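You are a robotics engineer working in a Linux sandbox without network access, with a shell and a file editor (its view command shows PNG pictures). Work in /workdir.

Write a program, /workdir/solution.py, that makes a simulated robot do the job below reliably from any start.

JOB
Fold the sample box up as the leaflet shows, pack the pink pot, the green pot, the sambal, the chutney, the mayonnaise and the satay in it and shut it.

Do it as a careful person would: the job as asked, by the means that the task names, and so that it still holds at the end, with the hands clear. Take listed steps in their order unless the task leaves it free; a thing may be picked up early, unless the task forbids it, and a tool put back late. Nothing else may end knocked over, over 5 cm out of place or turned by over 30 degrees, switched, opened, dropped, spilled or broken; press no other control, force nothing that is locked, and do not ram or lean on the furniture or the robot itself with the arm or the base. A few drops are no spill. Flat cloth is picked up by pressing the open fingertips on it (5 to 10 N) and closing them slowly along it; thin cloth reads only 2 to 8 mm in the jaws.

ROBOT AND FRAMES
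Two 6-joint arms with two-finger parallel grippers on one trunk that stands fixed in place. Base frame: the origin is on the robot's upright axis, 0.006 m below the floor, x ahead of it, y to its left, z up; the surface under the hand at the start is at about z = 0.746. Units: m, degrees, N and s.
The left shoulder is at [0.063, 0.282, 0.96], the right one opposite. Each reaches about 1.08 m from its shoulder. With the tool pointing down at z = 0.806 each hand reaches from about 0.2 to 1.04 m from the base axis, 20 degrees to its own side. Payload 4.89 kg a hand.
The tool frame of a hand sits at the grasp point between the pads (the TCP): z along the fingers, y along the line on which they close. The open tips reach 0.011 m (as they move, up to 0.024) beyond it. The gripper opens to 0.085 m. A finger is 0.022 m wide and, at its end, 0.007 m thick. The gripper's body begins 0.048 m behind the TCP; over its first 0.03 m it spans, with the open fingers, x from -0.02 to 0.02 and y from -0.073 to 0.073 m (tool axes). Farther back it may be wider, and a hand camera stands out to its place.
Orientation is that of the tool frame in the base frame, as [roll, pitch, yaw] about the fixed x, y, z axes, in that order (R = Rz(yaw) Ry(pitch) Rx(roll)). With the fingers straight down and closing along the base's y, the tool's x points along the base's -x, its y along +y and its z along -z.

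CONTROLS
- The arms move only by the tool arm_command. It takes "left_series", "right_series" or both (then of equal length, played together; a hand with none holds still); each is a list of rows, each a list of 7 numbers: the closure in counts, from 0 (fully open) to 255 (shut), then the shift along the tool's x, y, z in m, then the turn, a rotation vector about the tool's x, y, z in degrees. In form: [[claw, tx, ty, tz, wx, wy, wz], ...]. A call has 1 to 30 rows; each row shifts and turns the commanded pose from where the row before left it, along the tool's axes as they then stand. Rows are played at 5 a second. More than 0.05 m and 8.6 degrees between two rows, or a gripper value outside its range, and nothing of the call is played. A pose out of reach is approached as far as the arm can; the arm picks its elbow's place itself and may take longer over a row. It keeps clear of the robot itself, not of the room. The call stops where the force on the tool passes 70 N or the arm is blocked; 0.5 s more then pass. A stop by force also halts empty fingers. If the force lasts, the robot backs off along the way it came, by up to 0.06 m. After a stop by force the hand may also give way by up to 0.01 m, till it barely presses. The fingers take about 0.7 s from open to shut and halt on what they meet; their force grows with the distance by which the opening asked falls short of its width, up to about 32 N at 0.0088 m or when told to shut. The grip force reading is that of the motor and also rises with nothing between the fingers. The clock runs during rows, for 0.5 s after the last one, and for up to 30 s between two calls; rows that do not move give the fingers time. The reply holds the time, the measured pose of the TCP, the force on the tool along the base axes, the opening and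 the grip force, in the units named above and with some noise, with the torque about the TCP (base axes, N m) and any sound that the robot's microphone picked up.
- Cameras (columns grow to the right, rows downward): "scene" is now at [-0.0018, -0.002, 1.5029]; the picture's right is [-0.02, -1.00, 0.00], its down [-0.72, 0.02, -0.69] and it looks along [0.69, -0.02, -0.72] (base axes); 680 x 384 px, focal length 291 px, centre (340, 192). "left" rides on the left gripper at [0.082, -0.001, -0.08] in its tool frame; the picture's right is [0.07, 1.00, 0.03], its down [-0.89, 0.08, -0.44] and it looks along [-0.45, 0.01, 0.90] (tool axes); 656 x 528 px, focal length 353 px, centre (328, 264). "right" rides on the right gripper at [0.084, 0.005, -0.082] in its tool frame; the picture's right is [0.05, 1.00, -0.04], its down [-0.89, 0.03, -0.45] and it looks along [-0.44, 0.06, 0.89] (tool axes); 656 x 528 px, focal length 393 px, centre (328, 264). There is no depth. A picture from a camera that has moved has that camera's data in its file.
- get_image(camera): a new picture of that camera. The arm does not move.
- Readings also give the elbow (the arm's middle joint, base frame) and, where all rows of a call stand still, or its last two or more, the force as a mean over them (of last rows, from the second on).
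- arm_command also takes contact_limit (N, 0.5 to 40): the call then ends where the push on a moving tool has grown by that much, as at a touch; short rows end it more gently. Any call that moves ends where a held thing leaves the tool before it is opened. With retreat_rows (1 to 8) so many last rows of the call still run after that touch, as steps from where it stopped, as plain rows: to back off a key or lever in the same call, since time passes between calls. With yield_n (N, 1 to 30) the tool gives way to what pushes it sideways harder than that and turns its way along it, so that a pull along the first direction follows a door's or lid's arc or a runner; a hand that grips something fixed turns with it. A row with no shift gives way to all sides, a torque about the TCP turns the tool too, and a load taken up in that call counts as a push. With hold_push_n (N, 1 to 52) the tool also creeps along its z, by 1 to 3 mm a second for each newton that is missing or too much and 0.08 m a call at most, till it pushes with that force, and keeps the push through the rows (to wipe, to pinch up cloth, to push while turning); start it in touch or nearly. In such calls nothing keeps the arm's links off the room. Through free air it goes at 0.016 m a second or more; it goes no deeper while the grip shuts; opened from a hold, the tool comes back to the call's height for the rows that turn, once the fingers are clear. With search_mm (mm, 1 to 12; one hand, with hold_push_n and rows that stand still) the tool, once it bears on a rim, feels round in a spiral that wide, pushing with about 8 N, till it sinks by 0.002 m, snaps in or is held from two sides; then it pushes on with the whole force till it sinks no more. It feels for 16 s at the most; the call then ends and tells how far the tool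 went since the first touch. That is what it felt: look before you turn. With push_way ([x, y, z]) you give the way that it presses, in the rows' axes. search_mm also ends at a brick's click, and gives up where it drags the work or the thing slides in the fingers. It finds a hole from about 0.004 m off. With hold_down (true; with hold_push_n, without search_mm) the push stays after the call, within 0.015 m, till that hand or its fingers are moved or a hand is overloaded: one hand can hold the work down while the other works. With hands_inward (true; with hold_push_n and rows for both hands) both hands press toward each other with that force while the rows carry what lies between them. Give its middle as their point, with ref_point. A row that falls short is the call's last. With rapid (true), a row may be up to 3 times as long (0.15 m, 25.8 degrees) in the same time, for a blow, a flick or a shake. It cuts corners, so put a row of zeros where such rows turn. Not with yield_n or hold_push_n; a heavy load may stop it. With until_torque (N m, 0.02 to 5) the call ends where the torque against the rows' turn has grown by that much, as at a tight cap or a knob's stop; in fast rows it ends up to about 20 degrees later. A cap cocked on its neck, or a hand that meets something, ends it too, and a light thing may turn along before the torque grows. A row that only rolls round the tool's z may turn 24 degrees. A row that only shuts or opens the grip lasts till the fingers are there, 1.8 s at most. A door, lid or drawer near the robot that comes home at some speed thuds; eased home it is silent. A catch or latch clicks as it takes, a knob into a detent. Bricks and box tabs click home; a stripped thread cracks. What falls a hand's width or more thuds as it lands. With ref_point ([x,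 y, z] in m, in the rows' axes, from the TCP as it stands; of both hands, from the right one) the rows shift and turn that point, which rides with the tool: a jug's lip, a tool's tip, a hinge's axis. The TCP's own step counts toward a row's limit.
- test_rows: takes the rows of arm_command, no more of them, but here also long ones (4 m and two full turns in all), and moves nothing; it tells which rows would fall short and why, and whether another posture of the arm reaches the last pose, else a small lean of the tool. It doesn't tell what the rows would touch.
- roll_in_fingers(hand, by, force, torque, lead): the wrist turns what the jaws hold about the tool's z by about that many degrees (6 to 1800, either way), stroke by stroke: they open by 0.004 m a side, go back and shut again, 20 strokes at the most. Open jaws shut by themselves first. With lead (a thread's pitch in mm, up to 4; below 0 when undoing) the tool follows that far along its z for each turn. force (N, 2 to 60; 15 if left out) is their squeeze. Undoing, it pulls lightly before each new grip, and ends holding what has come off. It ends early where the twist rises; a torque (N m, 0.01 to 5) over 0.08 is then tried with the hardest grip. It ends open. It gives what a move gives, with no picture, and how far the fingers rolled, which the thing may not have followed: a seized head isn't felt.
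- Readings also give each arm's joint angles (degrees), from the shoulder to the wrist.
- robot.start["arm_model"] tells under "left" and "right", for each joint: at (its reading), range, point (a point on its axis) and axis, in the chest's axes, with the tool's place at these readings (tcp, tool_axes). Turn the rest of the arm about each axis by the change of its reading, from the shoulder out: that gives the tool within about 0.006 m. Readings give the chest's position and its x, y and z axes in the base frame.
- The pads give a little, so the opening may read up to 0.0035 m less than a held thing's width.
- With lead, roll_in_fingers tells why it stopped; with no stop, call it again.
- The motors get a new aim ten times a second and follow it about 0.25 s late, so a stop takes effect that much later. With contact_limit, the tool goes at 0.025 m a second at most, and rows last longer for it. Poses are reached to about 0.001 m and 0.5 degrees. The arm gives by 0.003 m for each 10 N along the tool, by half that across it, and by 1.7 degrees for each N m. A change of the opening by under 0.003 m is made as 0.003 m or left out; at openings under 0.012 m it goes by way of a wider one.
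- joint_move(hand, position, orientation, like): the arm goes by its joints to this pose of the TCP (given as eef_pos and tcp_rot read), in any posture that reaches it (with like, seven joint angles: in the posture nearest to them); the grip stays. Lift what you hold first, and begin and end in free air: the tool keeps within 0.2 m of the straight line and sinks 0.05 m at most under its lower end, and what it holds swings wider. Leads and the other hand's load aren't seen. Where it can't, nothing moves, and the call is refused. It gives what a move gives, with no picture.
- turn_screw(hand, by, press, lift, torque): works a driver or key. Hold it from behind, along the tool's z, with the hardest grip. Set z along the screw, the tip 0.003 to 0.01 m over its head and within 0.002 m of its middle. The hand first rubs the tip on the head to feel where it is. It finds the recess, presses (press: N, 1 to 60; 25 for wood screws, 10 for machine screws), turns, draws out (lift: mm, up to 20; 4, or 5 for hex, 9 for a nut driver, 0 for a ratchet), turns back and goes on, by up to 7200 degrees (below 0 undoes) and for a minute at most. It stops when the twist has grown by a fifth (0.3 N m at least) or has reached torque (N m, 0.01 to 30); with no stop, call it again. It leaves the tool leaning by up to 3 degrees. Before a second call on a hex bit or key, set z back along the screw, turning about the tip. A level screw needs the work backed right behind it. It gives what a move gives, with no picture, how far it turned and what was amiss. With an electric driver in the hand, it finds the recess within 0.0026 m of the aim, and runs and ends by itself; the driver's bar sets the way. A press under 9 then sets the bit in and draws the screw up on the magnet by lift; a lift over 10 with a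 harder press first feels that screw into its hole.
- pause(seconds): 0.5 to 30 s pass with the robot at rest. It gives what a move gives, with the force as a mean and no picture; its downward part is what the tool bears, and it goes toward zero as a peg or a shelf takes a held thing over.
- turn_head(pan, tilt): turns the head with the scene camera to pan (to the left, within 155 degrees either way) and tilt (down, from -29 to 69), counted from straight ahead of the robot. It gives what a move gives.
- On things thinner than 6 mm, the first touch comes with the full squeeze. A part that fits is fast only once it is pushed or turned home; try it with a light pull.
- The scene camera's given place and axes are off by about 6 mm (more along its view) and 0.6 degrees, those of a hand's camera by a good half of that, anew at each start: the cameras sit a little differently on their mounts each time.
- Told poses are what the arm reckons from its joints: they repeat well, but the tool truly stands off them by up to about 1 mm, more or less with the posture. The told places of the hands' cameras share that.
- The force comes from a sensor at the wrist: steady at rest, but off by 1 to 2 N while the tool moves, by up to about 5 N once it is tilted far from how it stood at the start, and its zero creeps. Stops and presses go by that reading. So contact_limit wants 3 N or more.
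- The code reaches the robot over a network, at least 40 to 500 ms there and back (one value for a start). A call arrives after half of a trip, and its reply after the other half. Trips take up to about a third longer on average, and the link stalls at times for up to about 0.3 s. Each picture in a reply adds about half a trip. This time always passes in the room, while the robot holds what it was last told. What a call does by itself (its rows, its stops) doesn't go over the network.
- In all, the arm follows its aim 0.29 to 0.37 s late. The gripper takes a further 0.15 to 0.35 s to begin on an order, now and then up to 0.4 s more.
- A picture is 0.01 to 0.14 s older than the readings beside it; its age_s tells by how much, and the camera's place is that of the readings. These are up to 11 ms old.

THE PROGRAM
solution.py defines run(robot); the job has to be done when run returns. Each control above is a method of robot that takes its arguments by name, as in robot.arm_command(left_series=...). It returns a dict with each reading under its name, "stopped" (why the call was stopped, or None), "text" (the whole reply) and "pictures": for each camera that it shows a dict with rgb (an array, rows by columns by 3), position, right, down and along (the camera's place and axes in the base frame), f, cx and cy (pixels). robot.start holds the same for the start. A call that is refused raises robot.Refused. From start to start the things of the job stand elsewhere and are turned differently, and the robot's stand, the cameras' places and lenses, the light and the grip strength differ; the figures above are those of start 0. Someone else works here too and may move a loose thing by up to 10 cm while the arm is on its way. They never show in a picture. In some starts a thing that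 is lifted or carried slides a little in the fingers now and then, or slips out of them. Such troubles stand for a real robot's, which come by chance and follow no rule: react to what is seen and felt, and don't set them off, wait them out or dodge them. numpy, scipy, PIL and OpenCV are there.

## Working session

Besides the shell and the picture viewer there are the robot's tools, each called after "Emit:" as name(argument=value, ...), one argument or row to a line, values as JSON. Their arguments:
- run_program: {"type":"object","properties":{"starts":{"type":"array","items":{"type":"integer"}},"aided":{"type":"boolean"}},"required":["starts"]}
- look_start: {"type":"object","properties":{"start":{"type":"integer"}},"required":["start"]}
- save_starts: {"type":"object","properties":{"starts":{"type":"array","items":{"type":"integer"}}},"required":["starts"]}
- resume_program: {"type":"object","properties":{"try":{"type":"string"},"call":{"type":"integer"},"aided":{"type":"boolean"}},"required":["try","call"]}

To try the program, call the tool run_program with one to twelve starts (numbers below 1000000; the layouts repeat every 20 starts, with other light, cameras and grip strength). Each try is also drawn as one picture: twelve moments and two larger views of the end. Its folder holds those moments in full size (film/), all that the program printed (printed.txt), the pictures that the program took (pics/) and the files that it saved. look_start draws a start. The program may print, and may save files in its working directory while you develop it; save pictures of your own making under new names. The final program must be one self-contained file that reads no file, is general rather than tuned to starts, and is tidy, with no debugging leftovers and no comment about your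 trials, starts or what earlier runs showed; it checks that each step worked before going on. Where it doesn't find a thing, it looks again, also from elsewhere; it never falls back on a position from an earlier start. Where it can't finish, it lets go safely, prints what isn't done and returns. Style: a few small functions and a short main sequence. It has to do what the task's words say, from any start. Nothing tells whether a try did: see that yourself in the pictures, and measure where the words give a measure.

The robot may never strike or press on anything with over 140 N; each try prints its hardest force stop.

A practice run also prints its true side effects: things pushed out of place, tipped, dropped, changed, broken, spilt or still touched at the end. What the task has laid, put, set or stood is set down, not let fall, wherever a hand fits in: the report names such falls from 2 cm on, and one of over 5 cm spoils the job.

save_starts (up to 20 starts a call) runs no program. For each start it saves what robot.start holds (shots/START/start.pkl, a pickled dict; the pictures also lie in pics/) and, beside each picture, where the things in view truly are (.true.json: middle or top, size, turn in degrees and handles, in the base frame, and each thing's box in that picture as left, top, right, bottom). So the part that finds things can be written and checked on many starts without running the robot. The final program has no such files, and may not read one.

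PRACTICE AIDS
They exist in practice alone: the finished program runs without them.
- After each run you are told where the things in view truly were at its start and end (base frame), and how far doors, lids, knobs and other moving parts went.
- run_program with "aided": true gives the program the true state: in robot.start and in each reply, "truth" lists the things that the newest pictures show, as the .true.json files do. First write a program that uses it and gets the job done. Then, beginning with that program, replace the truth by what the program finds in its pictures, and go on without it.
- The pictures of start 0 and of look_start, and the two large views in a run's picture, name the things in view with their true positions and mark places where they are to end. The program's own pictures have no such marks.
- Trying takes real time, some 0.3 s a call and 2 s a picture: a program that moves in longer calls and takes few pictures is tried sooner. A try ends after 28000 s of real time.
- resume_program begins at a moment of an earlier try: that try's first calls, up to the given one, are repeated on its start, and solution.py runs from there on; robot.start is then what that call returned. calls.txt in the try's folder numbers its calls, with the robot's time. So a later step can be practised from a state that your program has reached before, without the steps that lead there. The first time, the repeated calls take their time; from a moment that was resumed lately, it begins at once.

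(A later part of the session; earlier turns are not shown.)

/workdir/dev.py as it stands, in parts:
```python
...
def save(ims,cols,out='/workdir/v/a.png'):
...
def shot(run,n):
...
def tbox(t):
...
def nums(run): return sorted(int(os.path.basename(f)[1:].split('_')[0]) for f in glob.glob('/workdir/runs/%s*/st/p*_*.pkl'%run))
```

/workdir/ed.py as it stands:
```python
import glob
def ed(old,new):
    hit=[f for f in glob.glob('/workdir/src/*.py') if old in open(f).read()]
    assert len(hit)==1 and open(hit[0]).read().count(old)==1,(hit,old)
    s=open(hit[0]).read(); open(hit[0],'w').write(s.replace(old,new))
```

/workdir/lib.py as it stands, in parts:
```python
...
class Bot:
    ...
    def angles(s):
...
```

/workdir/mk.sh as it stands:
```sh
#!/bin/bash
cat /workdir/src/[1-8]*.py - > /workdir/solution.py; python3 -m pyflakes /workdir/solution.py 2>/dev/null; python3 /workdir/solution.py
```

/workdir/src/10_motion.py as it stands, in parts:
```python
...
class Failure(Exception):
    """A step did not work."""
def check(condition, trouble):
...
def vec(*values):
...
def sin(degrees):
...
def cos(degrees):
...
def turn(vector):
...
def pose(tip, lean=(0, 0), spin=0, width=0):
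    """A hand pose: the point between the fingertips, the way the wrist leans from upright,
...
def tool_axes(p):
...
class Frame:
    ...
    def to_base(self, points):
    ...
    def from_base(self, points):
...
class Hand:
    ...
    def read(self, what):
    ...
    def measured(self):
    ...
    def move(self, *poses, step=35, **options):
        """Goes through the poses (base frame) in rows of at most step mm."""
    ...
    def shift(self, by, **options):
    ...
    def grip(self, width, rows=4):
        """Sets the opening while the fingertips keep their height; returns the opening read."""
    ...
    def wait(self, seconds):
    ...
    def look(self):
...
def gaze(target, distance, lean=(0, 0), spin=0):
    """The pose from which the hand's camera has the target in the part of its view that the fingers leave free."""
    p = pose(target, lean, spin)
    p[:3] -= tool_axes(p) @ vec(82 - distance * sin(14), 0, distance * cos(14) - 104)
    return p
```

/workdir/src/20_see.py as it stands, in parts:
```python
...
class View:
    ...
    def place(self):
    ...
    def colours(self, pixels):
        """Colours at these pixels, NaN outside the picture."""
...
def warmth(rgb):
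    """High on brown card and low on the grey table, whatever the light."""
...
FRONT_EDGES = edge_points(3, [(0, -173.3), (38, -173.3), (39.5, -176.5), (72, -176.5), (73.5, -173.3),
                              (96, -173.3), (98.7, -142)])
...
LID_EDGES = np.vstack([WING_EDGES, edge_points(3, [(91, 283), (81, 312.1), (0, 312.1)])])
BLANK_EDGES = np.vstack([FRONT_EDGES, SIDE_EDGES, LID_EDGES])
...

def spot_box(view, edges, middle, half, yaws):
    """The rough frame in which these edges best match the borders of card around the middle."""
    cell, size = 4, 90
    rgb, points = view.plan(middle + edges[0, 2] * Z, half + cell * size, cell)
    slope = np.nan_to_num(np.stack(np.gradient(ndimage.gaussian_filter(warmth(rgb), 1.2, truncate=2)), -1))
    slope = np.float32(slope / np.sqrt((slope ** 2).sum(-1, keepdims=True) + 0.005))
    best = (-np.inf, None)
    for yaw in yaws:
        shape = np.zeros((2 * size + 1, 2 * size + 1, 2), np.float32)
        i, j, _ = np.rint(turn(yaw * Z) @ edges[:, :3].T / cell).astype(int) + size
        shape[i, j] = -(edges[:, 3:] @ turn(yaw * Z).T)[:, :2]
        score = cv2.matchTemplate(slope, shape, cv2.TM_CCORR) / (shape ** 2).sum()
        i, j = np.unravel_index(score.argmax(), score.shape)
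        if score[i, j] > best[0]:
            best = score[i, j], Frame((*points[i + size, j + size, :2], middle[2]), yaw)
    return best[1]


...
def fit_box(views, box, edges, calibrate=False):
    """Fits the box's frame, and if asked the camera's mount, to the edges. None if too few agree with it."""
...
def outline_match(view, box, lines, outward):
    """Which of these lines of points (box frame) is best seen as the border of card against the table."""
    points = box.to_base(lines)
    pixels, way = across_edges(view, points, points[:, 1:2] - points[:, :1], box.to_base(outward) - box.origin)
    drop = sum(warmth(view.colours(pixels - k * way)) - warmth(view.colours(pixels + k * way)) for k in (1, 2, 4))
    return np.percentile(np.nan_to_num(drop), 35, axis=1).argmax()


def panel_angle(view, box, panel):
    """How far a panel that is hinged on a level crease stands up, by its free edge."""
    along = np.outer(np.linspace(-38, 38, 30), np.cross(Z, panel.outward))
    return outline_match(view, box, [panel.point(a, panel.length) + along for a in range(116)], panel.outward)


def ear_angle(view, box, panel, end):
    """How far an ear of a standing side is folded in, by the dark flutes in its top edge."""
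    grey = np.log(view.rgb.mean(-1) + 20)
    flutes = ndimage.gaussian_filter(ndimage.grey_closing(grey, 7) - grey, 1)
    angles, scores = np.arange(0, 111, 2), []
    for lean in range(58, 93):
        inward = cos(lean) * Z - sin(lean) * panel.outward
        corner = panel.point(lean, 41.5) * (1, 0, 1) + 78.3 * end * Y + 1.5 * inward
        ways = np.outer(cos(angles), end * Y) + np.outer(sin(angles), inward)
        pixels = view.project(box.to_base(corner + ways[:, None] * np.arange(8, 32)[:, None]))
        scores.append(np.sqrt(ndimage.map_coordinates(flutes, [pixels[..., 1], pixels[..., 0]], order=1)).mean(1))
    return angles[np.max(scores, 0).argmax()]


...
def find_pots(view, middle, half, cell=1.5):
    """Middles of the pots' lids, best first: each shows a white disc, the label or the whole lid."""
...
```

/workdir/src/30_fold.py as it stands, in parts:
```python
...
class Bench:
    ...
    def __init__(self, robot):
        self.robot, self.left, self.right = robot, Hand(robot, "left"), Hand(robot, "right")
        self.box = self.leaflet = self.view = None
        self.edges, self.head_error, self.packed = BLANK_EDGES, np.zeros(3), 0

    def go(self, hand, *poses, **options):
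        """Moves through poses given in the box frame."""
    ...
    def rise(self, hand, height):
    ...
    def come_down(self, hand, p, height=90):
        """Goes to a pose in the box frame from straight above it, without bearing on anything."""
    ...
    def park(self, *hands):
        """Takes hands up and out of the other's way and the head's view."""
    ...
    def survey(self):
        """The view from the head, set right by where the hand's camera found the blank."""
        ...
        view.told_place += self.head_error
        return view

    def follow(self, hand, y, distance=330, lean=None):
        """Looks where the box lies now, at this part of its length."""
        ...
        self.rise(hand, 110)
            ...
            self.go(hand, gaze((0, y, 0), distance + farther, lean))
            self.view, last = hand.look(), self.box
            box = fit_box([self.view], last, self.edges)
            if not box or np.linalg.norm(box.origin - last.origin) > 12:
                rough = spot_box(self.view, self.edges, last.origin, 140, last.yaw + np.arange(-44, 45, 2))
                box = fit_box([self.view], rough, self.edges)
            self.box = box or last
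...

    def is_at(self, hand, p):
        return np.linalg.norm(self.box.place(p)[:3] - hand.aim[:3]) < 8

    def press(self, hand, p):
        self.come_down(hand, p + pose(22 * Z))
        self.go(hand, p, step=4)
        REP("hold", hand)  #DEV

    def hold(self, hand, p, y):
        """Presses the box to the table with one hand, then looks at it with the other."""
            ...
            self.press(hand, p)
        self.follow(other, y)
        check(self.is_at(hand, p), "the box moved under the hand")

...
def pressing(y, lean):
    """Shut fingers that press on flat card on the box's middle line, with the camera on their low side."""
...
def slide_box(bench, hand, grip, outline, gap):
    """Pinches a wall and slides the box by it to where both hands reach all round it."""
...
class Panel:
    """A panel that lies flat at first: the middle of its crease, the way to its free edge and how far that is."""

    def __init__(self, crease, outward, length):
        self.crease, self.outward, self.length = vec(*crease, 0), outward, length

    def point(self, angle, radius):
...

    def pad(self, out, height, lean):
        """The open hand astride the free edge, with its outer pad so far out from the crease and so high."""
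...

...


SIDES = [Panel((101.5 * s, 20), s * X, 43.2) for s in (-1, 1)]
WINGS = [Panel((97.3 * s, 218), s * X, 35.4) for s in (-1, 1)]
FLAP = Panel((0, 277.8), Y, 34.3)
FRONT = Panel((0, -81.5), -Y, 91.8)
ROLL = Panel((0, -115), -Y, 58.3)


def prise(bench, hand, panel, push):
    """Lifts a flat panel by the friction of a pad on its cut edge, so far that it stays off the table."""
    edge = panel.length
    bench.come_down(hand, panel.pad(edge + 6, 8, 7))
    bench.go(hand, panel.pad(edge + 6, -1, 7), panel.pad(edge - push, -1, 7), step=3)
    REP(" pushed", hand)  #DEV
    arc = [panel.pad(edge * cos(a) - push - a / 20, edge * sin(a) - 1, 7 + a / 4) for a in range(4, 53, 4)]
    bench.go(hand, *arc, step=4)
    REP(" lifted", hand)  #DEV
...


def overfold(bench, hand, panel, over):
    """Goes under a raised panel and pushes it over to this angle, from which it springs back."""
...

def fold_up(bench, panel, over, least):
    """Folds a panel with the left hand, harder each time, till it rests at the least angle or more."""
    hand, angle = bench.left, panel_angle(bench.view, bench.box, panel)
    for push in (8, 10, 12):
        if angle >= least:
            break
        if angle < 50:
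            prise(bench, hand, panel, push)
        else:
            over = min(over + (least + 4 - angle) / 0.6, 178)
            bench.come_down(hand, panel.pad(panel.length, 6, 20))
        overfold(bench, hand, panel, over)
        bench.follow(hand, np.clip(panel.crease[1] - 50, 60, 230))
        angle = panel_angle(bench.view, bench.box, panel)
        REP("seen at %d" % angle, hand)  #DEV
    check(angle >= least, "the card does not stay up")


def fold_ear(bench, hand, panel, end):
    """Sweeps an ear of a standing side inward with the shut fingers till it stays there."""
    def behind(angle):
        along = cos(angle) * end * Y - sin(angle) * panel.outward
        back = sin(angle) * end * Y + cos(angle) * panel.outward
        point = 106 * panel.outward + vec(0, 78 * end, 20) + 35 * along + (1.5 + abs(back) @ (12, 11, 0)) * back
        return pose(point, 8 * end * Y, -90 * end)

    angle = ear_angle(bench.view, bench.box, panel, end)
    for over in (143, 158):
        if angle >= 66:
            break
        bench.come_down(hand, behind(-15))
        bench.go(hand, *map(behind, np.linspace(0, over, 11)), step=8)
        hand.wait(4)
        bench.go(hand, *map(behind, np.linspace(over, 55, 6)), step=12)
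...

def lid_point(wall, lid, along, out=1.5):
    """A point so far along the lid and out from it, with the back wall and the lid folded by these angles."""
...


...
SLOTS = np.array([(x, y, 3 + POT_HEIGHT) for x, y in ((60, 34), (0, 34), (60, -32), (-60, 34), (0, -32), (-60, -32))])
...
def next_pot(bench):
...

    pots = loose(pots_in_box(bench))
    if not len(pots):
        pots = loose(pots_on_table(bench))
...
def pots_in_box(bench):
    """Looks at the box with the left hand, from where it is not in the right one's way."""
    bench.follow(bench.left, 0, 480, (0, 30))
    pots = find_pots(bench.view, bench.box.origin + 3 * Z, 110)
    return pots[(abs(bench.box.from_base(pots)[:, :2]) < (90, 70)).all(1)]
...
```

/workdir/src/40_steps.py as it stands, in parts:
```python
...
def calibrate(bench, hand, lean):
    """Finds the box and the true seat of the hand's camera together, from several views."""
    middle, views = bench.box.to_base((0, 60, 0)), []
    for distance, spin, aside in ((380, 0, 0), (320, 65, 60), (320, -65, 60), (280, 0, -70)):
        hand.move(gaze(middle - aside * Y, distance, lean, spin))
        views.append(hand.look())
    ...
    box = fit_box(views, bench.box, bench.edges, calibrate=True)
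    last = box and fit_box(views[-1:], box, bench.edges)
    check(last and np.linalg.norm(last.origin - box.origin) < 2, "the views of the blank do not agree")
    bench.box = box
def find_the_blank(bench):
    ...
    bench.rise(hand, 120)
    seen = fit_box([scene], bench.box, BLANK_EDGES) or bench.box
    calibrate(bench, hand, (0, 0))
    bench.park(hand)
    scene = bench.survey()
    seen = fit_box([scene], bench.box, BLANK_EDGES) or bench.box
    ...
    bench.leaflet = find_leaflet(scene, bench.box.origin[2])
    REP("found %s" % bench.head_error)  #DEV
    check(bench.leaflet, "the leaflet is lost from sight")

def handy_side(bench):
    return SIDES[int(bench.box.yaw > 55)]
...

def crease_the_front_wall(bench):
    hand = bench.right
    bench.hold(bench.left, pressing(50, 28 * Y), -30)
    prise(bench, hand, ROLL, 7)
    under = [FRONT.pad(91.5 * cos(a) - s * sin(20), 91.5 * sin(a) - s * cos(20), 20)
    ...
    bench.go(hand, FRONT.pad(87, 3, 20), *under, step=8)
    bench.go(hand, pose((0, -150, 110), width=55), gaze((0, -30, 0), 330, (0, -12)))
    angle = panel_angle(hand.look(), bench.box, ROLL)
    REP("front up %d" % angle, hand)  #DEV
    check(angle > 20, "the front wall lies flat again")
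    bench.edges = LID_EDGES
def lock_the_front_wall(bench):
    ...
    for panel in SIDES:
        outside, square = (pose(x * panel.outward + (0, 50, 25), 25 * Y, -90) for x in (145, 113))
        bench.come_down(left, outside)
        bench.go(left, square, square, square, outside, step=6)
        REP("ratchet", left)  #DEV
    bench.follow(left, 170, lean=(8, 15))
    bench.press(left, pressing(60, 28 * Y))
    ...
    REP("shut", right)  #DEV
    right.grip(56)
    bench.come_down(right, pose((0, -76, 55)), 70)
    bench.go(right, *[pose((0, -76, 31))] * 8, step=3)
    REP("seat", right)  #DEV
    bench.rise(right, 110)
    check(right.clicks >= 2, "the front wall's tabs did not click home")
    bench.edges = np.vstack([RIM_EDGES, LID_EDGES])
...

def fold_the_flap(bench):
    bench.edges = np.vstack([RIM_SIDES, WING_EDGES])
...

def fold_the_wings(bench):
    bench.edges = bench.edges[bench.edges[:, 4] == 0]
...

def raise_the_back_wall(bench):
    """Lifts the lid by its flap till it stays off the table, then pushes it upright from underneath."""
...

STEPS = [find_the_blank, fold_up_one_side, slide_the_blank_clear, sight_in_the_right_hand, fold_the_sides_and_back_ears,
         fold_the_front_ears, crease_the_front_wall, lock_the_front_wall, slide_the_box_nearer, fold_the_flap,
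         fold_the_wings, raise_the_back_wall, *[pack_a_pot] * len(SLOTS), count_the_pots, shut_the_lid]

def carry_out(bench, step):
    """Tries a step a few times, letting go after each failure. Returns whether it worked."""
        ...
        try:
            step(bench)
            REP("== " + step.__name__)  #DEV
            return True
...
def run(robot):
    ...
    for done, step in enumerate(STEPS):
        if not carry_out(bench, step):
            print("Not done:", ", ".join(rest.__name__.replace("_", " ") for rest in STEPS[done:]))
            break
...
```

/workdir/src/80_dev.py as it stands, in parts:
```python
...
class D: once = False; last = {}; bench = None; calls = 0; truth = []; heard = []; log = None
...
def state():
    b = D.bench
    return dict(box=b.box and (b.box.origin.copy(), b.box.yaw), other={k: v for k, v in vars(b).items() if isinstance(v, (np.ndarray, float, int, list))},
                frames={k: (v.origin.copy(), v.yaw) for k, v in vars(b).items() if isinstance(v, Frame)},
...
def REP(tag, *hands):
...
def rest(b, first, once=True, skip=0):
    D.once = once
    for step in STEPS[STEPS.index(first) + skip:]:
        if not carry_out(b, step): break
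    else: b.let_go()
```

```bash
cd /workdir && head -40 runs/036_start3/log.txt | tr -s ' ' | cut -c1-150; cat runs/036_start13/log.txt | head -5; head -8 runs/036_start5/log.txt; python3 -c "
exec(open('dev.py').read())
print(nums('036_start3'),nums('036_start5'),nums('036_start13'))
n3=[n for n in nums('036_start3') if 62<n<76]
save([shot('036_start5',22)[0].rgb,shot('036_start3',n3[-1])[0].rgb,shot('036_start13',15)[0].rgb,shot('036_start13',9)[0].rgb],2)"
```

```text
 fit [665.41, 170.49, 0.2] [0.51, 0.86]
 fit [664.23, 169.93, 0.2] [0.51, 0.86]
 fit [675.89, 171.86, 0.41, -3.66, -2.03, 1.65, -0.01, 0.19, 0.01, -0.42] [0.75, 0.63]
 fit [675.89, 171.92, 0.44] [0.52, 0.66]
 fit [664.35, 169.65, 0.21] [0.51, 0.86]
17 found [11.5 2.2 0. ] e[ 0 -1 0]
17 == find_the_blank e[ 0 -1 0]
20 hold r[ -2 -54 8] w0.0 F[-11 -4 36] e[ 0 -1 0]
 fit [676.11, 172.17, 0.44] [0.94, 0.56]
25 pushed l[-113 22 4] w56.9 F[-11 1 5] e[ 2 -1 0]
26 lifted l[-92 21 41] w55.2 F[0 1 0] e[ 5 -1 -1]
29 over 140 l[-50 21 27] w55.2 F[0 0 0] e[ 5 -1 -1]
 fit [681.02, 172.09, -0.57] [0.95, 0.5]
33 seen at 36 l[ 26 62 213] w0.0 F[ 0 0 -1] e[ 0 -1 0]
36 pushed l[-114 21 3] w57.6 F[-18 1 11] e[ 0 -1 0]
37 lifted l[-96 22 43] w56.9 F[-15 7 9] e[ 4 -2 -1] LS=51
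40 over 140 l[-51 21 29] w55.2 F[-3 0 4] e[ 4 -2 -1] LS=130
 fit [684.98, 171.54, -2.0] [0.94, 0.5]
44 seen at 77 l[ 25 62 213] w0.0 F[-1 1 0] e[-1 -2 0] LS=76
44 == fold_up_one_side e[-1 -2 0]
 fit [682.02, 171.02, -2.22] [0.96, 0.77]
54 carried [576.2 172.4 747.1] l[-104 20 14] w2.9 F[0 1 0] e[-1 0 0] LS=80
 fit [575.19, 172.36, 4.27] [0.94, 0.73]
58 == slide_the_blank_clear e[0 0 0] LS=76
 fit [575.39, 172.87, 4.37, 3.23, 3.22, -1.48, -0.26, -0.08, -0.29, -0.61] [0.44, 0.57]
 fit [575.68, 172.83, 4.47] [0.42, 0.5]
67 cal right e[ 0 -1 0]
67 == sight_in_the_right_hand e[ 0 -1 0]
70 hold r[ -1 -55 8] w0.0 F[-11 -3 37] e[ 0 -1 0]
 fit [575.22, 172.74, 4.29] [0.95, 0.5]
 fit [576.05, 173.2, 4.32] [0.95, 0.5]
80 ear seen at 80 l[ 31 61 213] w0.0 F[-1 1 0] e[ 0 -1 0] LBE=79 LS=75
80 == fold_the_sides_and_back_ears e[ 0 -1 0]
85 hold l[ 0 51 7] w0.0 F[-9 -1 39] e[-1 -1 0]
 fit [575.43, 172.77, 4.38] [0.51, 0.47]
 fit [576.79, 173.15, 4.18] [0.51, 0.47]
95 ear seen at 80 r[ -1 -74 211] w0.0 F[-1 0 1] e[ 0 -1 0] LFE=80
95 == fold_the_front_ears e[ 0 -1 0]
 fit [576.94, 173.17, 4.13] [0.51, 0.47]
100 pushed r[ -1 -144 4] w57.6 F[ -3 -15 7] e[ 0 -1 0]
   fit [620.6, 246.77, 93.46] [0.52, 0.49]
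   fit [622.23, 247.58, 93.47] [0.52, 0.49]
   fit [637.49, 248.94, 93.41, -1.39, 2.51, -1.54, 0.1, -0.16, 0.26, -0.53] [0.65, 0.35]
   fit [637.49, 248.89, 93.44] [0.66, 0.19]
15 FAIL find_the_blank: the views of the blank do not agree l[ 66  54 168] w0.0 F[0 0 0] r[-657  243  305] w0.0 F[0 0 0]  e[-2 -5  1]
   fit [557.57, 187.72, 72.51] [0.51, 0.49]
   fit [560.79, 188.85, 72.49] [0.51, 0.49]
   fit [563.66, 197.27, 73.01, 0.42, 0.4, 2.6, -0.17, 0.23, -0.17, -0.65] [0.66, 0.52]
   fit [563.83, 197.36, 73.1] [0.37, 0.22]
   fit [560.72, 188.67, 72.48] [0.51, 0.49]
17 found [2.9 8.6 0. ]   e[-1 -2  0]
17 == find_the_blank   e[-1 -2  0]
20 hold r[  0 -55   7] w0.0 F[-7  7 35]  e[-1 -2  0]
[3, 9, 11, 13, 15, 17, 22, 33, 44, 48, 50, 58, 61, 63, 65, 67, 72, 80, 87, 95, 97, 105, 107, 121] [3, 9, 11, 13, 15, 17, 22, 26, 28] [3, 9, 11, 13, 15]
```

View /workdir/v/a.png

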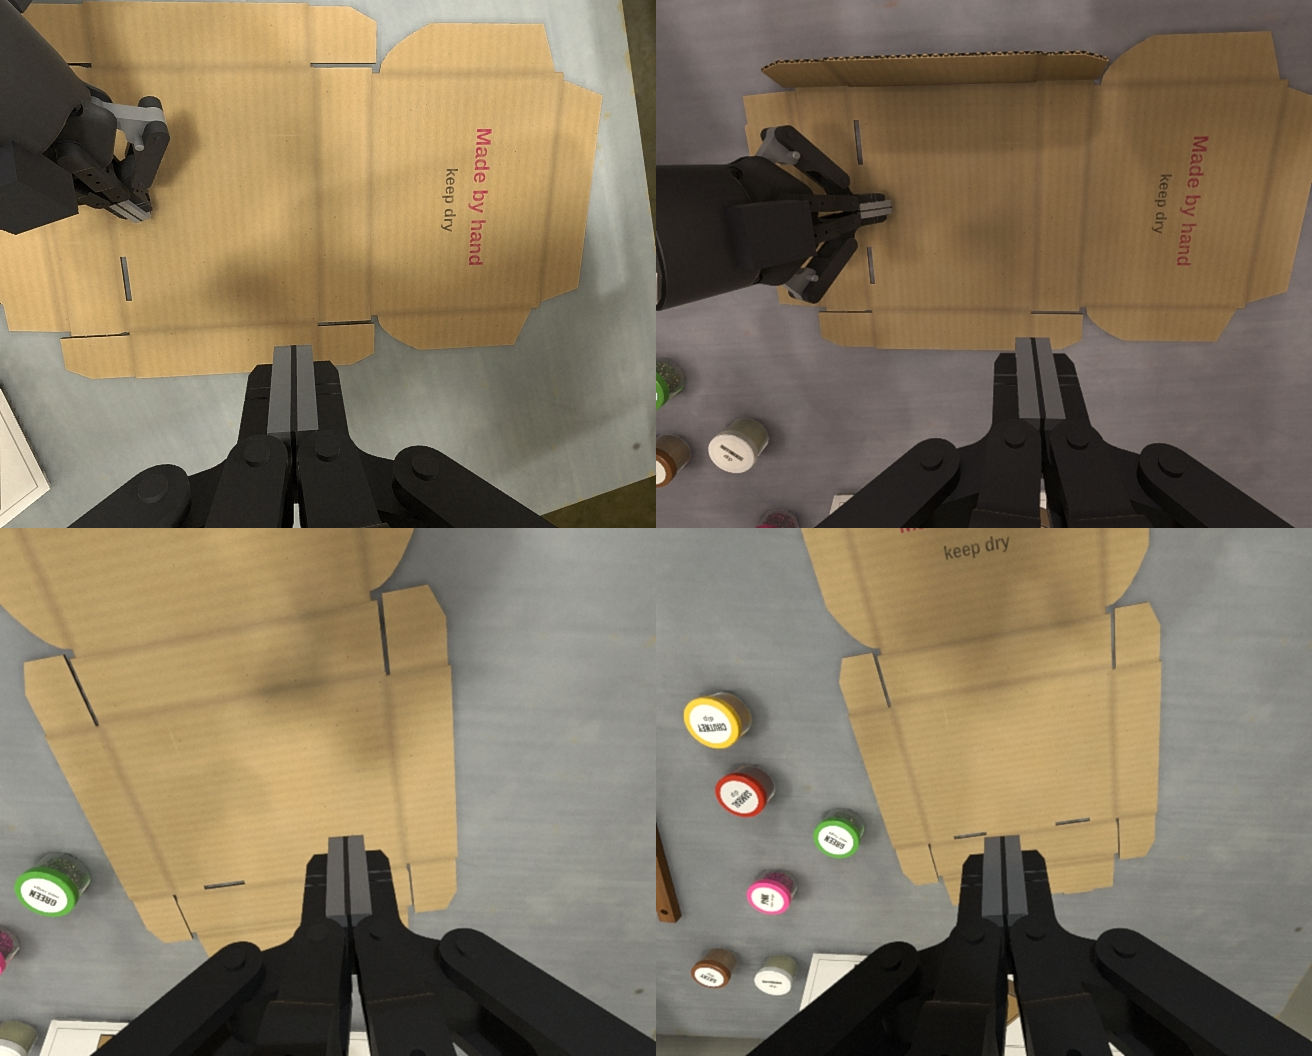

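```bash
cd /workdir && python3 - <<'E'
from ed import ed
ed('''    """Which of these lines of points (box frame) is best seen as the border of card against the table."""''',
'''    """Which of these lines of points (box frame) is seen as the border of card against the table; else the first."""''')
ed('''    drop = sum(warmth(view.colours(pixels - k * way)) - warmth(view.colours(pixels + k * way)) for k in (1, 2, 4))
    return np.percentile(np.nan_to_num(drop), 35, axis=1).argmax()
''','''    inside, outside = (np.array([view.colours(pixels + s * k * way) for k in (1, 2, 4)]) for s in (-1, 1))
    drop = np.nan_to_num(warmth(inside) - warmth(outside)).mean(0) * (outside[2, ..., 2] > 0.7 * inside[2, ..., 2])
    LOG("   fit outline", drop.mean(1).argmax(), drop.mean(1).max().round(2))  #DEV
    return np.maximum(drop.mean(1), 0.14).argmax()
''')
ed("np.linspace(-38, 38, 30), np.cross(Z, panel.outward))","np.arange(*panel.span, 2), abs(np.cross(Z, panel.outward)))")
ed('''    """A panel that lies flat at first: the middle of its crease, the way to its free edge and how far that is."""

    def __init__(self, crease, outward, length):
        self.crease, self.outward, self.length = vec(*crease, 0), outward, length
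''','''    """A panel that lies flat at first: a point of its crease, the way to its free edge, how far that is
    and how far it runs to both sides."""

    def __init__(self, crease, outward, length, span):
        self.crease, self.outward, self.length, self.span = vec(*crease, 0), outward, length, span
''')
ed("s * X, 43.2)","s * X, 43.2, (-95, 55))"); ed("s * X, 35.4)","s * X, 35.4, (-45, 38))"); ed("Y, 34.3)","Y, 34.3, (-75, 75))")
ed("-Y, 91.8)","-Y, 91.8, (-36, 36))"); ed("-Y, 58.3)","-Y, 58.3, (-36, 36))")
ed("def follow(self, hand, y, distance=330","def follow(self, hand, y, distance=370")
ed('''    last = box and fit_box(views[-1:], box, bench.edges)
    check(last and np.linalg.norm(last.origin - box.origin) < 2, "the views''','''    check(box, "the views''')
ed("hand.move(gaze(middle - aside * Y, distance, lean, spin))","hand.move(gaze(bench.box.to_base(y * Y), distance, lean, spin + bench.box.yaw / 2))")
ed("middle, views = bench.box.to_base((0, 60, 0)), []","views = []")
ed("for distance, spin, aside in ((380, 0, 0), (320, 65, 60), (320, -65, 60), (280, 0, -70)):","for y, distance, spin in ((60, 400, 0), (0, 320, 65), (0, 320, -65), (140, 280, 0)):")
ed('''    seen = fit_box([scene], bench.box, BLANK_EDGES) or bench.box
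    calibrate(bench, hand, (0, 0))
    bench.park(hand)
''','''    calibrate(bench, hand, (0, 0))
''')
ed('''panel.pad(edge - push, -1, 7), step=3)
''','''panel.pad(edge - push, -1, 7), step=3)
    push += np.clip((force - hand.read("wrist_force") @ turn(bench.box.yaw * Z) @ panel.outward) / 1.5, 0, 6)
    bench.go(hand, panel.pad(edge - push, -1, 7), step=3)
''')
ed("def prise(bench, hand, panel, push):","def prise(bench, hand, panel, force):")
ed('''    edge = panel.length
''','''    edge, push = panel.length, 8
''')
ed("for push in (8, 10, 12):","for force in (15, 18, 21):"); ed("prise(bench, hand, panel, push)","prise(bench, hand, panel, force)"); ed("ROLL, 7)","ROLL, 15)")
ed('''        self.go(hand, p, step=4)
''','''        self.go(hand, p, step=4)
        hand.shift(hand.read("wrist_force") * (0.4, 0.4, 0), step=3)
''')
ed('''    def press(self, hand, p):
''','''    def press(self, hand, p):
        """Presses down and eases off the sideways push that the arm's give adds."""
''')
ed("np.linalg.norm(self.box.place(p)[:3] - hand.aim[:3]) < 8","np.linalg.norm(self.box.place(p)[:3] - (*hand.measured()[:2], hand.aim[2])) < 8")
ed("gaze((0, -30, 0), 330, (0, -12)))","gaze((0, -100, 0), 330, (0, -12)))"); ed("angle > 20","angle > 25")
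ed('''        outside, square = (pose(x * panel.outward + (0, 50, 25), 25 * Y, -90) for x in (145, 113))
        bench.come_down(left, outside)
        bench.go(left, square, square, square, outside, step=6)
        REP("ratchet", left)  #DEV
''','''        astride = pose(106 * panel.outward + (0, 25, 18), 25 * Y, -90, 45)
        bench.come_down(left, astride)
        bench.go(left, *[pose(101 * panel.outward + (0, 25, 18), 25 * Y - 2 * panel.outward, -90)] * 10)
        REP("ratchet", left)  #DEV
        bench.go(left, *[astride] * 4)
''')
ed('''    right.grip(56)
    bench.come_down(right, pose((0, -76, 55)), 70)
    bench.go(right, *[pose((0, -76, 31))] * 8, step=3)
    REP("seat", right)  #DEV
    bench.rise(right, 110)
    check(right.clicks >= 2,''','''    bench.come_down(left, pose((72, -80, 60), (14, 25), -90))
    right.grip(13)
    bench.go(left, *[pose((70, -80, 35), (14, 25), -90)] * 8, step=3)
    REP("seat", left)  #DEV
    bench.park(left)
    right.grip(56)
    bench.rise(right, 110)
    check(left.clicks + right.clicks >= 2,''')
ed("    return angles[np.max(scores, 0).argmax()]","    LOG('   fit ear', np.max(scores).round(2))  #DEV\n    return angles[np.max(scores, 0, initial=0.3).argmax()]")
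E
cat > t_ang.py <<'E'
exec(open('dev.py').read())
import sys
sc=[]
def LOG(*a):
    if 'outline' in a[0] or 'ear' in a[0]: sc.append(float(a[-1]))
for run in sys.argv[1:]:
  for n in nums(run):
    v,b,t=shot(run,n)
    if v.rgb.shape[0]<500 or 'sample box' not in t or n<20: continue
    T=tbox(t); c=T.from_base(v.place())
    if c[2]<280 or abs(c[1])>120: continue
    sc.clear(); a=[panel_angle(v,T,p) for p in SIDES]+[ear_angle(v,T,p,e) for e in (1,-1) for p in SIDES]
    print(run,n,' '.join('%d(%.2f)'%x for x in zip(a,sc)))
E
python3 t_ang.py 036_start5 036_start3 029
```

```text
036_start5 22 0(0.12) 56(0.26) 16(0.39) 28(0.41) 0(0.28) 32(0.35)
036_start5 28 0(0.12) 3(0.26) 18(0.42) 28(0.37) 20(0.38) 32(0.34)
036_start3 22 2(0.38) 3(0.35) 12(0.54) 94(0.45) 16(0.38) 0(0.26)
036_start3 33 3(0.38) 2(0.31) 10(0.63) 88(0.69) 14(0.39) 0(0.27)
036_start3 44 79(0.50) 4(0.31) 0(0.64) 84(0.62) 0(0.62) 0(0.26)
036_start3 50 77(0.50) 2(0.35) 0(0.67) 30(0.35) 0(0.63) 0(0.29)
036_start3 58 78(0.49) 3(0.35) 0(0.65) 96(0.42) 0(0.63) 30(0.31)
036_start3 61 72(0.46) 80(0.22) 0(0.69) 0(0.28) 0(0.69) 0(0.27)
036_start3 65 74(0.47) 70(0.33) 0(0.27) 0(0.30) 0(0.74) 0(0.27)
036_start3 72 78(0.48) 3(0.32) 0(0.65) 92(0.51) 0(0.64) 0(0.27)
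036_start3 80 76(0.47) 3(0.32) 78(0.65) 90(0.51) 2(0.62) 0(0.28)
036_start3 87 0(0.04) 72(0.19) 80(0.71) 110(0.31) 0(0.71) 110(0.36)
036_start3 95 0(0.09) 73(0.18) 80(0.73) 58(0.31) 80(0.71) 110(0.40)
036_start3 97 0(0.06) 72(0.18) 80(0.74) 88(0.31) 80(0.70) 110(0.32)
036_start3 105 0(0.04) 74(0.19) 82(0.72) 60(0.30) 82(0.67) 100(0.36)
036_start3 107 75(0.22) 3(0.20) 78(0.74) 56(0.30) 82(0.72) 0(0.26)
029 24 0(0.02) 59(0.19) 14(0.57) 30(0.34) 0(0.22) 0(0.28)
029 36 0(0.02) 72(0.29) 14(0.59) 0(0.43) 0(0.21) 2(0.44)
029 48 2(0.29) 70(0.25) 12(0.50) 0(0.45) 18(0.34) 0(0.38)
029 52 32(0.29) 25(0.30) 0(0.68) 0(0.33) 0(0.66) 0(0.33)
029 56 47(0.29) 8(0.32) 16(0.38) 2(0.50) 20(0.33) 0(0.46)
029 65 0(0.29) 69(0.26) 14(0.49) 0(0.43) 18(0.35) 0(0.38)
029 77 76(0.38) 72(0.23) 0(0.65) 2(0.33) 0(0.61) 0(0.39)
029 92 76(0.40) 69(0.25) 78(0.62) 74(0.53) 0(0.59) 0(0.42)
029 101 75(0.38) 6(0.28) 78(0.60) 108(0.38) 0(0.68) 0(0.44)
029 116 75(0.39) 69(0.28) 74(0.56) 106(0.36) 78(0.64) 74(0.56)
029 126 76(0.38) 69(0.28) 76(0.58) 108(0.40) 78(0.62) 76(0.52)
```

```bash
cd /workdir && python3 - <<'E'
from ed import ed
def between(a,b,new):
    import glob
    for f in glob.glob('src/*.py'):
        s=open(f).read()
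        if a in s:
            i=s.index(a); j=s.index(b,i); open(f,'w').write(s[:i]+new+s[j:]); return
    raise Exception(a)
open('ed.py','a').write('''
def between(a,b,new):
    for f in glob.glob('/workdir/src/*.py'):
        s=open(f).read()
        if a in s:
            i=s.index(a); j=s.index(b,i); open(f,'w').write(s[:i]+new+s[j:]); return
    raise Exception(a)
''')
ed('''    p = pose(target, lean, spin)
    p[:3] -= tool_axes(p) @ vec(82 - distance * sin(14), 0, distance * cos(14) - 104)''','''    p = pose(target, lean, spin, 60)
    p[:3] -= tool_axes(p) @ vec(82 - distance * sin(16), 0, distance * cos(16) - 100)''')
between("def fold_up(","def lid_point",'''def fold_up(bench, panel, over, least):
    """Folds a panel with the left hand, harder each time, till it rests at the least angle or more."""
    for force in (15, 18, 21):
        prise(bench, bench.left, panel, force)
        overfold(bench, bench.left, panel, over)
        view = bench.follow(bench.left, np.clip(panel.crease[1] - 25, 50, 240))
        angle = panel_angle(view, bench.box, panel)
        REP("seen at %d" % angle)  #DEV
        if angle >= least:
            return
        if angle > 55:
            over = min(over + (least + 4 - angle) / 0.6, 175)
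    raise Failure("the card does not stay up")


def fold_ear(bench, hand, panel, end):
    """Sweeps an ear of a standing side inward with the shut fingers, so far that it stays there."""
    def behind(angle):
        along = cos(angle) * end * Y - sin(angle) * panel.outward
        back = sin(angle) * end * Y + cos(angle) * panel.outward
        point = 105 * panel.outward + vec(0, 78 * end, 20) + 35 * along + (1.5 + abs(back) @ (12, 11, 0)) * back
        return pose(point, 8 * end * Y, -90 * end)

    bench.come_down(hand, behind(-18))
    bench.go(hand, *map(behind, np.linspace(0, 145, 11)), step=8)
    hand.wait(4)
    bench.go(hand, *map(behind, np.linspace(145, 55, 6)), step=12)
    view = bench.follow(hand, 10 + 50 * end)
    REP("ear seen at %d" % ear_angle(view, bench.box, panel, end))  #DEV
    check(ear_angle(view, bench.box, panel, end) > 62, "the ear does not stay folded in")


''')
ed("self.view, last = hand.look(), self.box","view, last = hand.look(), self.box")
ed("fit_box([self.view], last","fit_box([view], last"); ed("spot_box(self.view,","spot_box(view,"); ed("fit_box([self.view], rough","fit_box([view], rough")
ed("""< 25:
                return
""","""< 25:
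                return view
""")
ed("self.box = self.leaflet = self.view = None","self.box = self.leaflet = self.sides = None")
ed('''    bench.follow(bench.left, 0, 480, (0, 30))
    pots = find_pots(bench.view, bench.box.origin + 3 * Z, 110)''','''    pots = find_pots(bench.watch(), bench.box.origin + 3 * Z, 110)''')
ed('''    """Looks at the box with the left hand, from where it is not in the right one's way."""
''','')
ed('''    def is_at(''','''    def watch(self):
        """Looks at the folded box with the left hand, from where it is not in the right one's way."""
        return self.follow(self.left, 0, 480, (0, 32))

    def is_at(''')
ed('''    pots_in_box(bench)
    place''','''    bench.watch()
    place''')
ed('''    pots_in_box(bench)
    card, lid_end = (np.median(warmth(bench.view.plan''','''    view = bench.watch()
    card, lid_end = (np.median(warmth(view.plan''')
ed('''    pots_in_box(bench)
    check(bench.is_at''','''    bench.watch()
    check(bench.is_at''')
ed('''        self.follow(other, y)
        check(self.is_at(hand, p), "the box moved under the hand")''','''            self.follow(other, y)
            check(self.is_at(hand, p), "the box moved under the hand")''')
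between("def handy_side","def crease_the_front_wall",'''def fold_up_a_side(bench, which):
    bench.hold(bench.right, pressing(-55, turn(-bench.box.yaw * Z) @ (-28 * Y)), 60)
    bench.edges = np.vstack([FRONT_EDGES, LID_EDGES])
    fold_up(bench, bench.sides[which], 150, 68)


def slide_the_blank_clear(bench):
    side = bench.sides[0]
    grip = pose(side.crease + 2 * side.outward + 14 * Z, 8 * side.outward, -90, 40)
    slide_box(bench, bench.left, grip, BLANK_EDGES, 50)


def sight_in_the_right_hand(bench):
    bench.park(bench.left)
    calibrate(bench, bench.right, (0, -15))


def fold_in_a_back_ear(bench, side):
    bench.hold(bench.right, pressing(-55, -28 * Y), 60)
    fold_ear(bench, bench.left, side, 1)


def fold_in_a_front_ear(bench, side):
    bench.hold(bench.left, pressing(50, 28 * Y), -40)
    fold_ear(bench, bench.right, side, -1)


''')
ed('''    REP("found %s"''','''    bench.sides = SIDES if bench.box.yaw < 55 else SIDES[::-1]
    REP("found %s"''')
between("def fold_the_wings","def raise_the_back_wall",'''def fold_up_a_wing(bench, wing):
    bench.edges = bench.edges[bench.edges[:, 4] == 0]
    bench.hold(bench.right, pressing(180, -28 * Y), 190)
    fold_up(bench, wing, 160, 84)


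''')
ed("def fold_the_flap","def fold_up_the_flap")
between("STEPS = [","def carry_out",'''STEPS = [(find_the_blank,), (fold_up_a_side, 0), (slide_the_blank_clear,), (sight_in_the_right_hand,), (fold_up_a_side, 1),
         *[(fold_in_a_back_ear, side) for side in SIDES], *[(fold_in_a_front_ear, side) for side in SIDES],
         (crease_the_front_wall,), (lock_the_front_wall,), (slide_the_box_nearer,),
         (fold_up_the_flap,), *[(fold_up_a_wing, wing) for wing in WINGS], (raise_the_back_wall,),
         *[(pack_a_pot,)] * len(SLOTS), (count_the_pots,), (shut_the_lid,)]


''')
ed("def carry_out(bench, step):","def carry_out(bench, step, *what):"); ed("            step(bench)\n","            step(bench, *what)\n")
ed("        if not carry_out(bench, step):","        if not carry_out(bench, *step):"); ed("rest.__name__","rest[0].__name__")
ed('''    for step in STEPS[STEPS.index(first) + skip:]:
        if not carry_out(b, step): break''','''    b.sides = b.sides and [SIDES[i] for i in b.sides]
    for step in STEPS[[s[0] for s in STEPS].index(first) + skip:]:
        if not carry_out(b, *step): break''')
ed("other={k: v for k, v in vars(b).items() if isinstance(v, (np.ndarray, float, int, list))}","other={k: [SIDES.index(x) for x in v] if k == 'sides' else v for k, v in vars(b).items() if isinstance(v, (np.ndarray, float, int, list))}")
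E
./mk.sh <<'E'
D.once=True
E
```

```text
(no output)
```

Emit:
run_program(
  starts=[5,13,3],
  aided=true,
)

```text
start 5: the program ran to its end; ended at 466 s after 170 calls; force stops 0; side effects: none; picture: runs/037_start5/film.png
truly, at the start (base frame, m): sample box middle [0.565, 0.196, 0.745], turned 73.0 degrees; pink pot middle [0.684, -0.029, 0.758], turned -136.0 degrees; sample box inside top [0.563, 0.197, 0.746], turned 73.0 degrees; green pot middle [0.703, -0.128, 0.758], turned -59.0 degrees; sambal middle [0.578, -0.103, 0.758], turned -49.0 degrees; chutney middle [0.445, -0.111, 0.758], turned 6.0 degrees; mayonnaise middle [0.521, -0.045, 0.758], turned 61.0 degrees; satay middle [0.44, -0.199, 0.758], turned -51.0 degrees; peg cap middle [0.775, -0.353, 0.751], turned 104.0 degrees; sample box front wall middle [0.663, 0.166, 0.745], turned to -0.0 degrees (shut 90.0, open 0.0); leaflet middle [0.874, 0.166, 0.876], turned -95.0 degrees; sample box wall top middle [0.687, 0.158, 0.745], turned to -0.0 degrees (shut 90.0, open 0.0); sample box inner wall middle [0.71, 0.151, 0.745], turned to 0.0 degrees (shut 90.0, open 0.0); sample box right front ear middle [0.701, 0.283, 0.745], turned to -0.0 degrees (shut 90.0, open 0.0); peg cap middle [0.769, -0.455, 0.751], turned 91.0 degrees; top rail middle [0.638, -0.302, 0.749], turned 0.0 degrees
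truly, at the end (base frame, m): sample box middle [0.567, 0.218, 0.745], turned 2.0 degrees; pink pot middle [0.684, -0.029, 0.758], turned -136.0 degrees; sample box inside top [0.567, 0.22, 0.746], turned 2.0 degrees; green pot middle [0.703, -0.128, 0.758], turned -59.0 degrees; sambal middle [0.578, -0.103, 0.758], turned -49.0 degrees; chutney middle [0.445, -0.111, 0.758], turned 6.0 degrees; mayonnaise middle [0.521, -0.045, 0.758], turned 61.0 degrees; satay middle [0.44, -0.199, 0.758], turned -51.0 degrees; sample box left lid wing middle [0.447, 0.419, 0.745], turned to 0.0 degrees (shut 90.0, open 0.0); sample box left back ear middle [0.486, 0.299, 0.767], turned to 78.1 degrees (shut 90.0, open 0.0); sample box lid middle [0.561, 0.42, 0.745], turned to 0.0 degrees (shut 90.0, open 0.0); rack frame middle [0.62, -0.486, 0.771], turned -89.0 degrees; sample box lid flap middle [0.558, 0.513, 0.745], turned to 0.0 degrees (shut 90.0, open 0.0); sample box back wall middle [0.564, 0.322, 0.745], turned to -0.1 degrees (shut 90.0, open 0.0); sample box left side middle [0.465, 0.215, 0.766], turned to 88.3 degrees (shut 90.0, open 0.0); sample box right back ear middle [0.642, 0.304, 0.767], turned to 78.3 degrees (shut 90.0, open 0.0)
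truly, parts that move: sample box front wall turns from 90 (shut) to 0 (open) degrees: -0 at the start, -0 to 90.6 on the way, 89.5 at the end; sample box wall top turns from 90 (shut) to 0 (open) degrees: -0 at the start, -0 to 98.6 on the way, 76.1 at the end; sample box inner wall turns from 90 (shut) to 0 (open) degrees: 0 at the start, -0.7 to 107.3 on the way, 102.7 at the end; sample box right front ear turns from 90 (shut) to 0 (open) degrees: -0 at the start, -3.3 to 139 on the way, 89.5 at the end; sample box right lid wing turns from 90 (shut) to 0 (open) degrees: 0 at the start, 0 to 0 on the way, 0 at the end; sample box right back ear turns from 90 (shut) to 0 (open) degrees: 0 at the start, -3.3 to 135.9 on the way, 78.3 at the end; sample box lid turns from 90 (shut) to 0 (open) degrees: 0 at the start, -0.1 to 0 on the way, 0 at the end; sample box back wall turns from 90 (shut) to 0 (open) degrees: -0 at the start, -0.2 to 0.5 on the way, -0.1 at the end
lock the front wall: the front wall's tabs did not click home
Not done: lock the front wall, slide the box nearer, fold up the flap, fold up a wing, fold up a wing, raise the back wall, pack a pot, pack a pot, pack a pot, pack a pot, pack a pot, pack a pot, count the pots, shut the lid

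start 13: the program ran to its end; ended at 480 s after 183 calls; force stops 0; side effects: none; picture: runs/037_start13/film.png
truly, at the start (base frame, m): sample box middle [0.638, 0.249, 0.745], turned 94.0 degrees; pink pot middle [0.762, -0.037, 0.759], turned 158.0 degrees; sample box inside top [0.637, 0.249, 0.747], turned 94.0 degrees; green pot middle [0.691, 0.063, 0.759], turned -131.0 degrees; sambal middle [0.632, -0.017, 0.759], turned -57.0 degrees; chutney middle [0.558, -0.014, 0.759], turned -93.0 degrees; mayonnaise middle [0.903, -0.082, 0.759], turned 78.0 degrees; satay middle [0.883, -0.16, 0.759], turned -134.0 degrees; top rail middle [0.635, -0.244, 0.75], turned -11.0 degrees; top rail middle [0.67, -0.155, 0.75], turned -15.0 degrees; sample box right back ear middle [0.528, 0.366, 0.745], turned to 0.0 degrees (shut 90.0, open 0.0); sample box right lid wing middle [0.427, 0.35, 0.745], turned to 0.0 degrees (shut 90.0, open 0.0); sample box back wall middle [0.535, 0.243, 0.745], turned to -0.0 degrees (shut 90.0, open 0.0); sample box lid middle [0.437, 0.237, 0.745], turned to 0.0 degrees (shut 90.0, open 0.0); sample box right side middle [0.631, 0.372, 0.745], turned to 0.0 degrees (shut 90.0, open 0.0); sample box lid flap middle [0.344, 0.231, 0.745], turned to 0.0 degrees (shut 90.0, open 0.0)
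truly, at the end (base frame, m): sample box middle [0.624, 0.311, 0.746], turned 0.0 degrees; pink pot middle [0.762, -0.037, 0.759], turned 158.0 degrees; sample box inside top [0.624, 0.313, 0.747], turned 0.0 degrees; green pot middle [0.691, 0.063, 0.759], turned -131.0 degrees; sambal middle [0.632, -0.017, 0.759], turned -57.0 degrees; chutney middle [0.558, -0.014, 0.759], turned -93.0 degrees; mayonnaise middle [0.903, -0.082, 0.759], turned 78.0 degrees; satay middle [0.883, -0.16, 0.759], turned -134.0 degrees; sample box left back ear middle [0.546, 0.394, 0.768], turned to 78.9 degrees (shut 90.0, open 0.0); sample box left side middle [0.522, 0.311, 0.767], turned to 88.2 degrees (shut 90.0, open 0.0); sample box left lid wing middle [0.511, 0.516, 0.746], turned to 0.0 degrees (shut 90.0, open 0.0); rack frame middle [0.605, -0.442, 0.772], turned -105.0 degrees; sample box left front ear middle [0.549, 0.233, 0.768], turned to 89.6 degrees (shut 90.0, open 0.0); sample box back wall middle [0.625, 0.414, 0.746], turned to -0.0 degrees (shut 90.0, open 0.0); sample box wall top middle [0.624, 0.233, 0.79], turned to 69.8 degrees (shut 90.0, open 0.0); sample box lid middle [0.625, 0.512, 0.745], turned to 0.0 degrees (shut 90.0, open 0.0)
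truly, parts that move: sample box right back ear turns from 90 (shut) to 0 (open) degrees: 0 at the start, -1.7 to 137.6 on the way, 79 at the end; sample box right lid wing turns from 90 (shut) to 0 (open) degrees: 0 at the start, 0 to 0 on the way, 0 at the end; sample box back wall turns from 90 (shut) to 0 (open) degrees: -0 at the start, -0.2 to 0.7 on the way, -0 at the end; sample box lid turns from 90 (shut) to 0 (open) degrees: 0 at the start, 0 to 0 on the way, 0 at the end; sample box right side turns from 90 (shut) to 0 (open) degrees: 0 at the start, 0 to 135.1 on the way, 88.2 at the end; sample box lid flap turns from 90 (shut) to 0 (open) degrees: 0 at the start, 0 to 0 on the way, 0 at the end; sample box front wall turns from 90 (shut) to 0 (open) degrees: -0 at the start, -0 to 93.1 on the way, 89.7 at the end; sample box left side turns from 90 (shut) to 0 (open) degrees: 0 at the start, 0 to 137.8 on the way, 88.2 at the end
lock the front wall: the front wall's tabs did not click home
Not done: lock the front wall, slide the box nearer, fold up the flap, fold up a wing, fold up a wing, raise the back wall, pack a pot, pack a pot, pack a pot, pack a pot, pack a pot, pack a pot, count the pots, shut the lid

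start 3: the program ran to its end; ended at 451 s after 168 calls; force stops 0; side effects: none; picture: runs/037_start3/film.png
truly, at the start (base frame, m): sample box middle [0.676, 0.171, 0.749], turned 0.0 degrees; pink pot middle [0.977, -0.02, 0.763], turned 19.0 degrees; sample box inside top [0.675, 0.173, 0.75], turned 0.0 degrees; green pot middle [0.78, -0.132, 0.763], turned -2.0 degrees; sambal middle [0.629, -0.135, 0.763], turned 170.0 degrees; chutney middle [0.583, -0.085, 0.763], turned 143.0 degrees; mayonnaise middle [0.849, -0.045, 0.763], turned 54.0 degrees; satay middle [0.88, -0.142, 0.763], turned 133.0 degrees; sample box back wall middle [0.675, 0.274, 0.749], turned to -0.0 degrees (shut 90.0, open 0.0); sample box left back ear middle [0.552, 0.273, 0.749], turned to 0.0 degrees (shut 90.0, open 0.0); sample box left side middle [0.552, 0.17, 0.749], turned to 0.0 degrees (shut 90.0, open 0.0); sample box lid middle [0.674, 0.372, 0.749], turned to 0.0 degrees (shut 90.0, open 0.0); sample box right back ear middle [0.798, 0.274, 0.749], turned to 0.0 degrees (shut 90.0, open 0.0); sample box right side middle [0.799, 0.172, 0.749], turned to 0.0 degrees (shut 90.0, open 0.0); sample box front wall middle [0.676, 0.068, 0.749], turned to -0.0 degrees (shut 90.0, open 0.0); sample box left lid wing middle [0.561, 0.374, 0.749], turned to 0.0 degrees (shut 90.0, open 0.0)
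truly, at the end (base frame, m): sample box middle [0.573, 0.173, 0.749], turned 6.0 degrees; pink pot middle [0.977, -0.02, 0.763], turned 19.0 degrees; sample box inside top [0.573, 0.175, 0.751], turned 6.0 degrees; green pot middle [0.78, -0.132, 0.763], turned -2.0 degrees; sambal middle [0.629, -0.135, 0.763], turned 170.0 degrees; chutney middle [0.583, -0.085, 0.763], turned 143.0 degrees; mayonnaise middle [0.849, -0.045, 0.763], turned 54.0 degrees; satay middle [0.88, -0.142, 0.763], turned 133.0 degrees; sample box left lid wing middle [0.44, 0.365, 0.749], turned to 0.0 degrees (shut 90.0, open 0.0); sample box lid flap middle [0.544, 0.466, 0.749], turned to 0.0 degrees (shut 90.0, open 0.0); sample box lid middle [0.553, 0.373, 0.749], turned to 0.0 degrees (shut 90.0, open 0.0); sample box left back ear middle [0.487, 0.247, 0.771], turned to 79.4 degrees (shut 90.0, open 0.0); sample box back wall middle [0.563, 0.276, 0.749], turned to -0.0 degrees (shut 90.0, open 0.0); sample box left side middle [0.472, 0.163, 0.771], turned to 88.4 degrees (shut 90.0, open 0.0); sample box right back ear middle [0.643, 0.263, 0.771], turned to 79.1 degrees (shut 90.0, open 0.0); sample box right lid wing middle [0.666, 0.387, 0.749], turned to 0.0 degrees (shut 90.0, open 0.0)
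truly, parts that move: sample box back wall turns from 90 (shut) to 0 (open) degrees: -0 at the start, -0 to 0.4 on the way, -0 at the end; sample box left back ear turns from 90 (shut) to 0 (open) degrees: 0 at the start, -8.8 to 137.6 on the way, 79.4 at the end; sample box left side turns from 90 (shut) to 0 (open) degrees: 0 at the start, 0 to 138.6 on the way, 88.4 at the end; sample box lid turns from 90 (shut) to 0 (open) degrees: 0 at the start, 0 to 0 on the way, 0 at the end; sample box right back ear turns from 90 (shut) to 0 (open) degrees: 0 at the start, -1.4 to 137 on the way, 79.1 at the end; sample box right side turns from 90 (shut) to 0 (open) degrees: 0 at the start, 0 to 134.9 on the way, 88.3 at the end; sample box front wall turns from 90 (shut) to 0 (open) degrees: -0 at the start, -0 to 92.8 on the way, 89.5 at the end; sample box left lid wing turns from 90 (shut) to 0 (open) degrees: 0 at the start, 0 to 0 on the way, 0 at the end
lock the front wall: the front wall's tabs did not click home
Not done: lock the front wall, slide the box nearer, fold up the flap, fold up a wing, fold up a wing, raise the back wall, pack a pot, pack a pot, pack a pot, pack a pot, pack a pot, pack a pot, count the pots, shut the lid
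```

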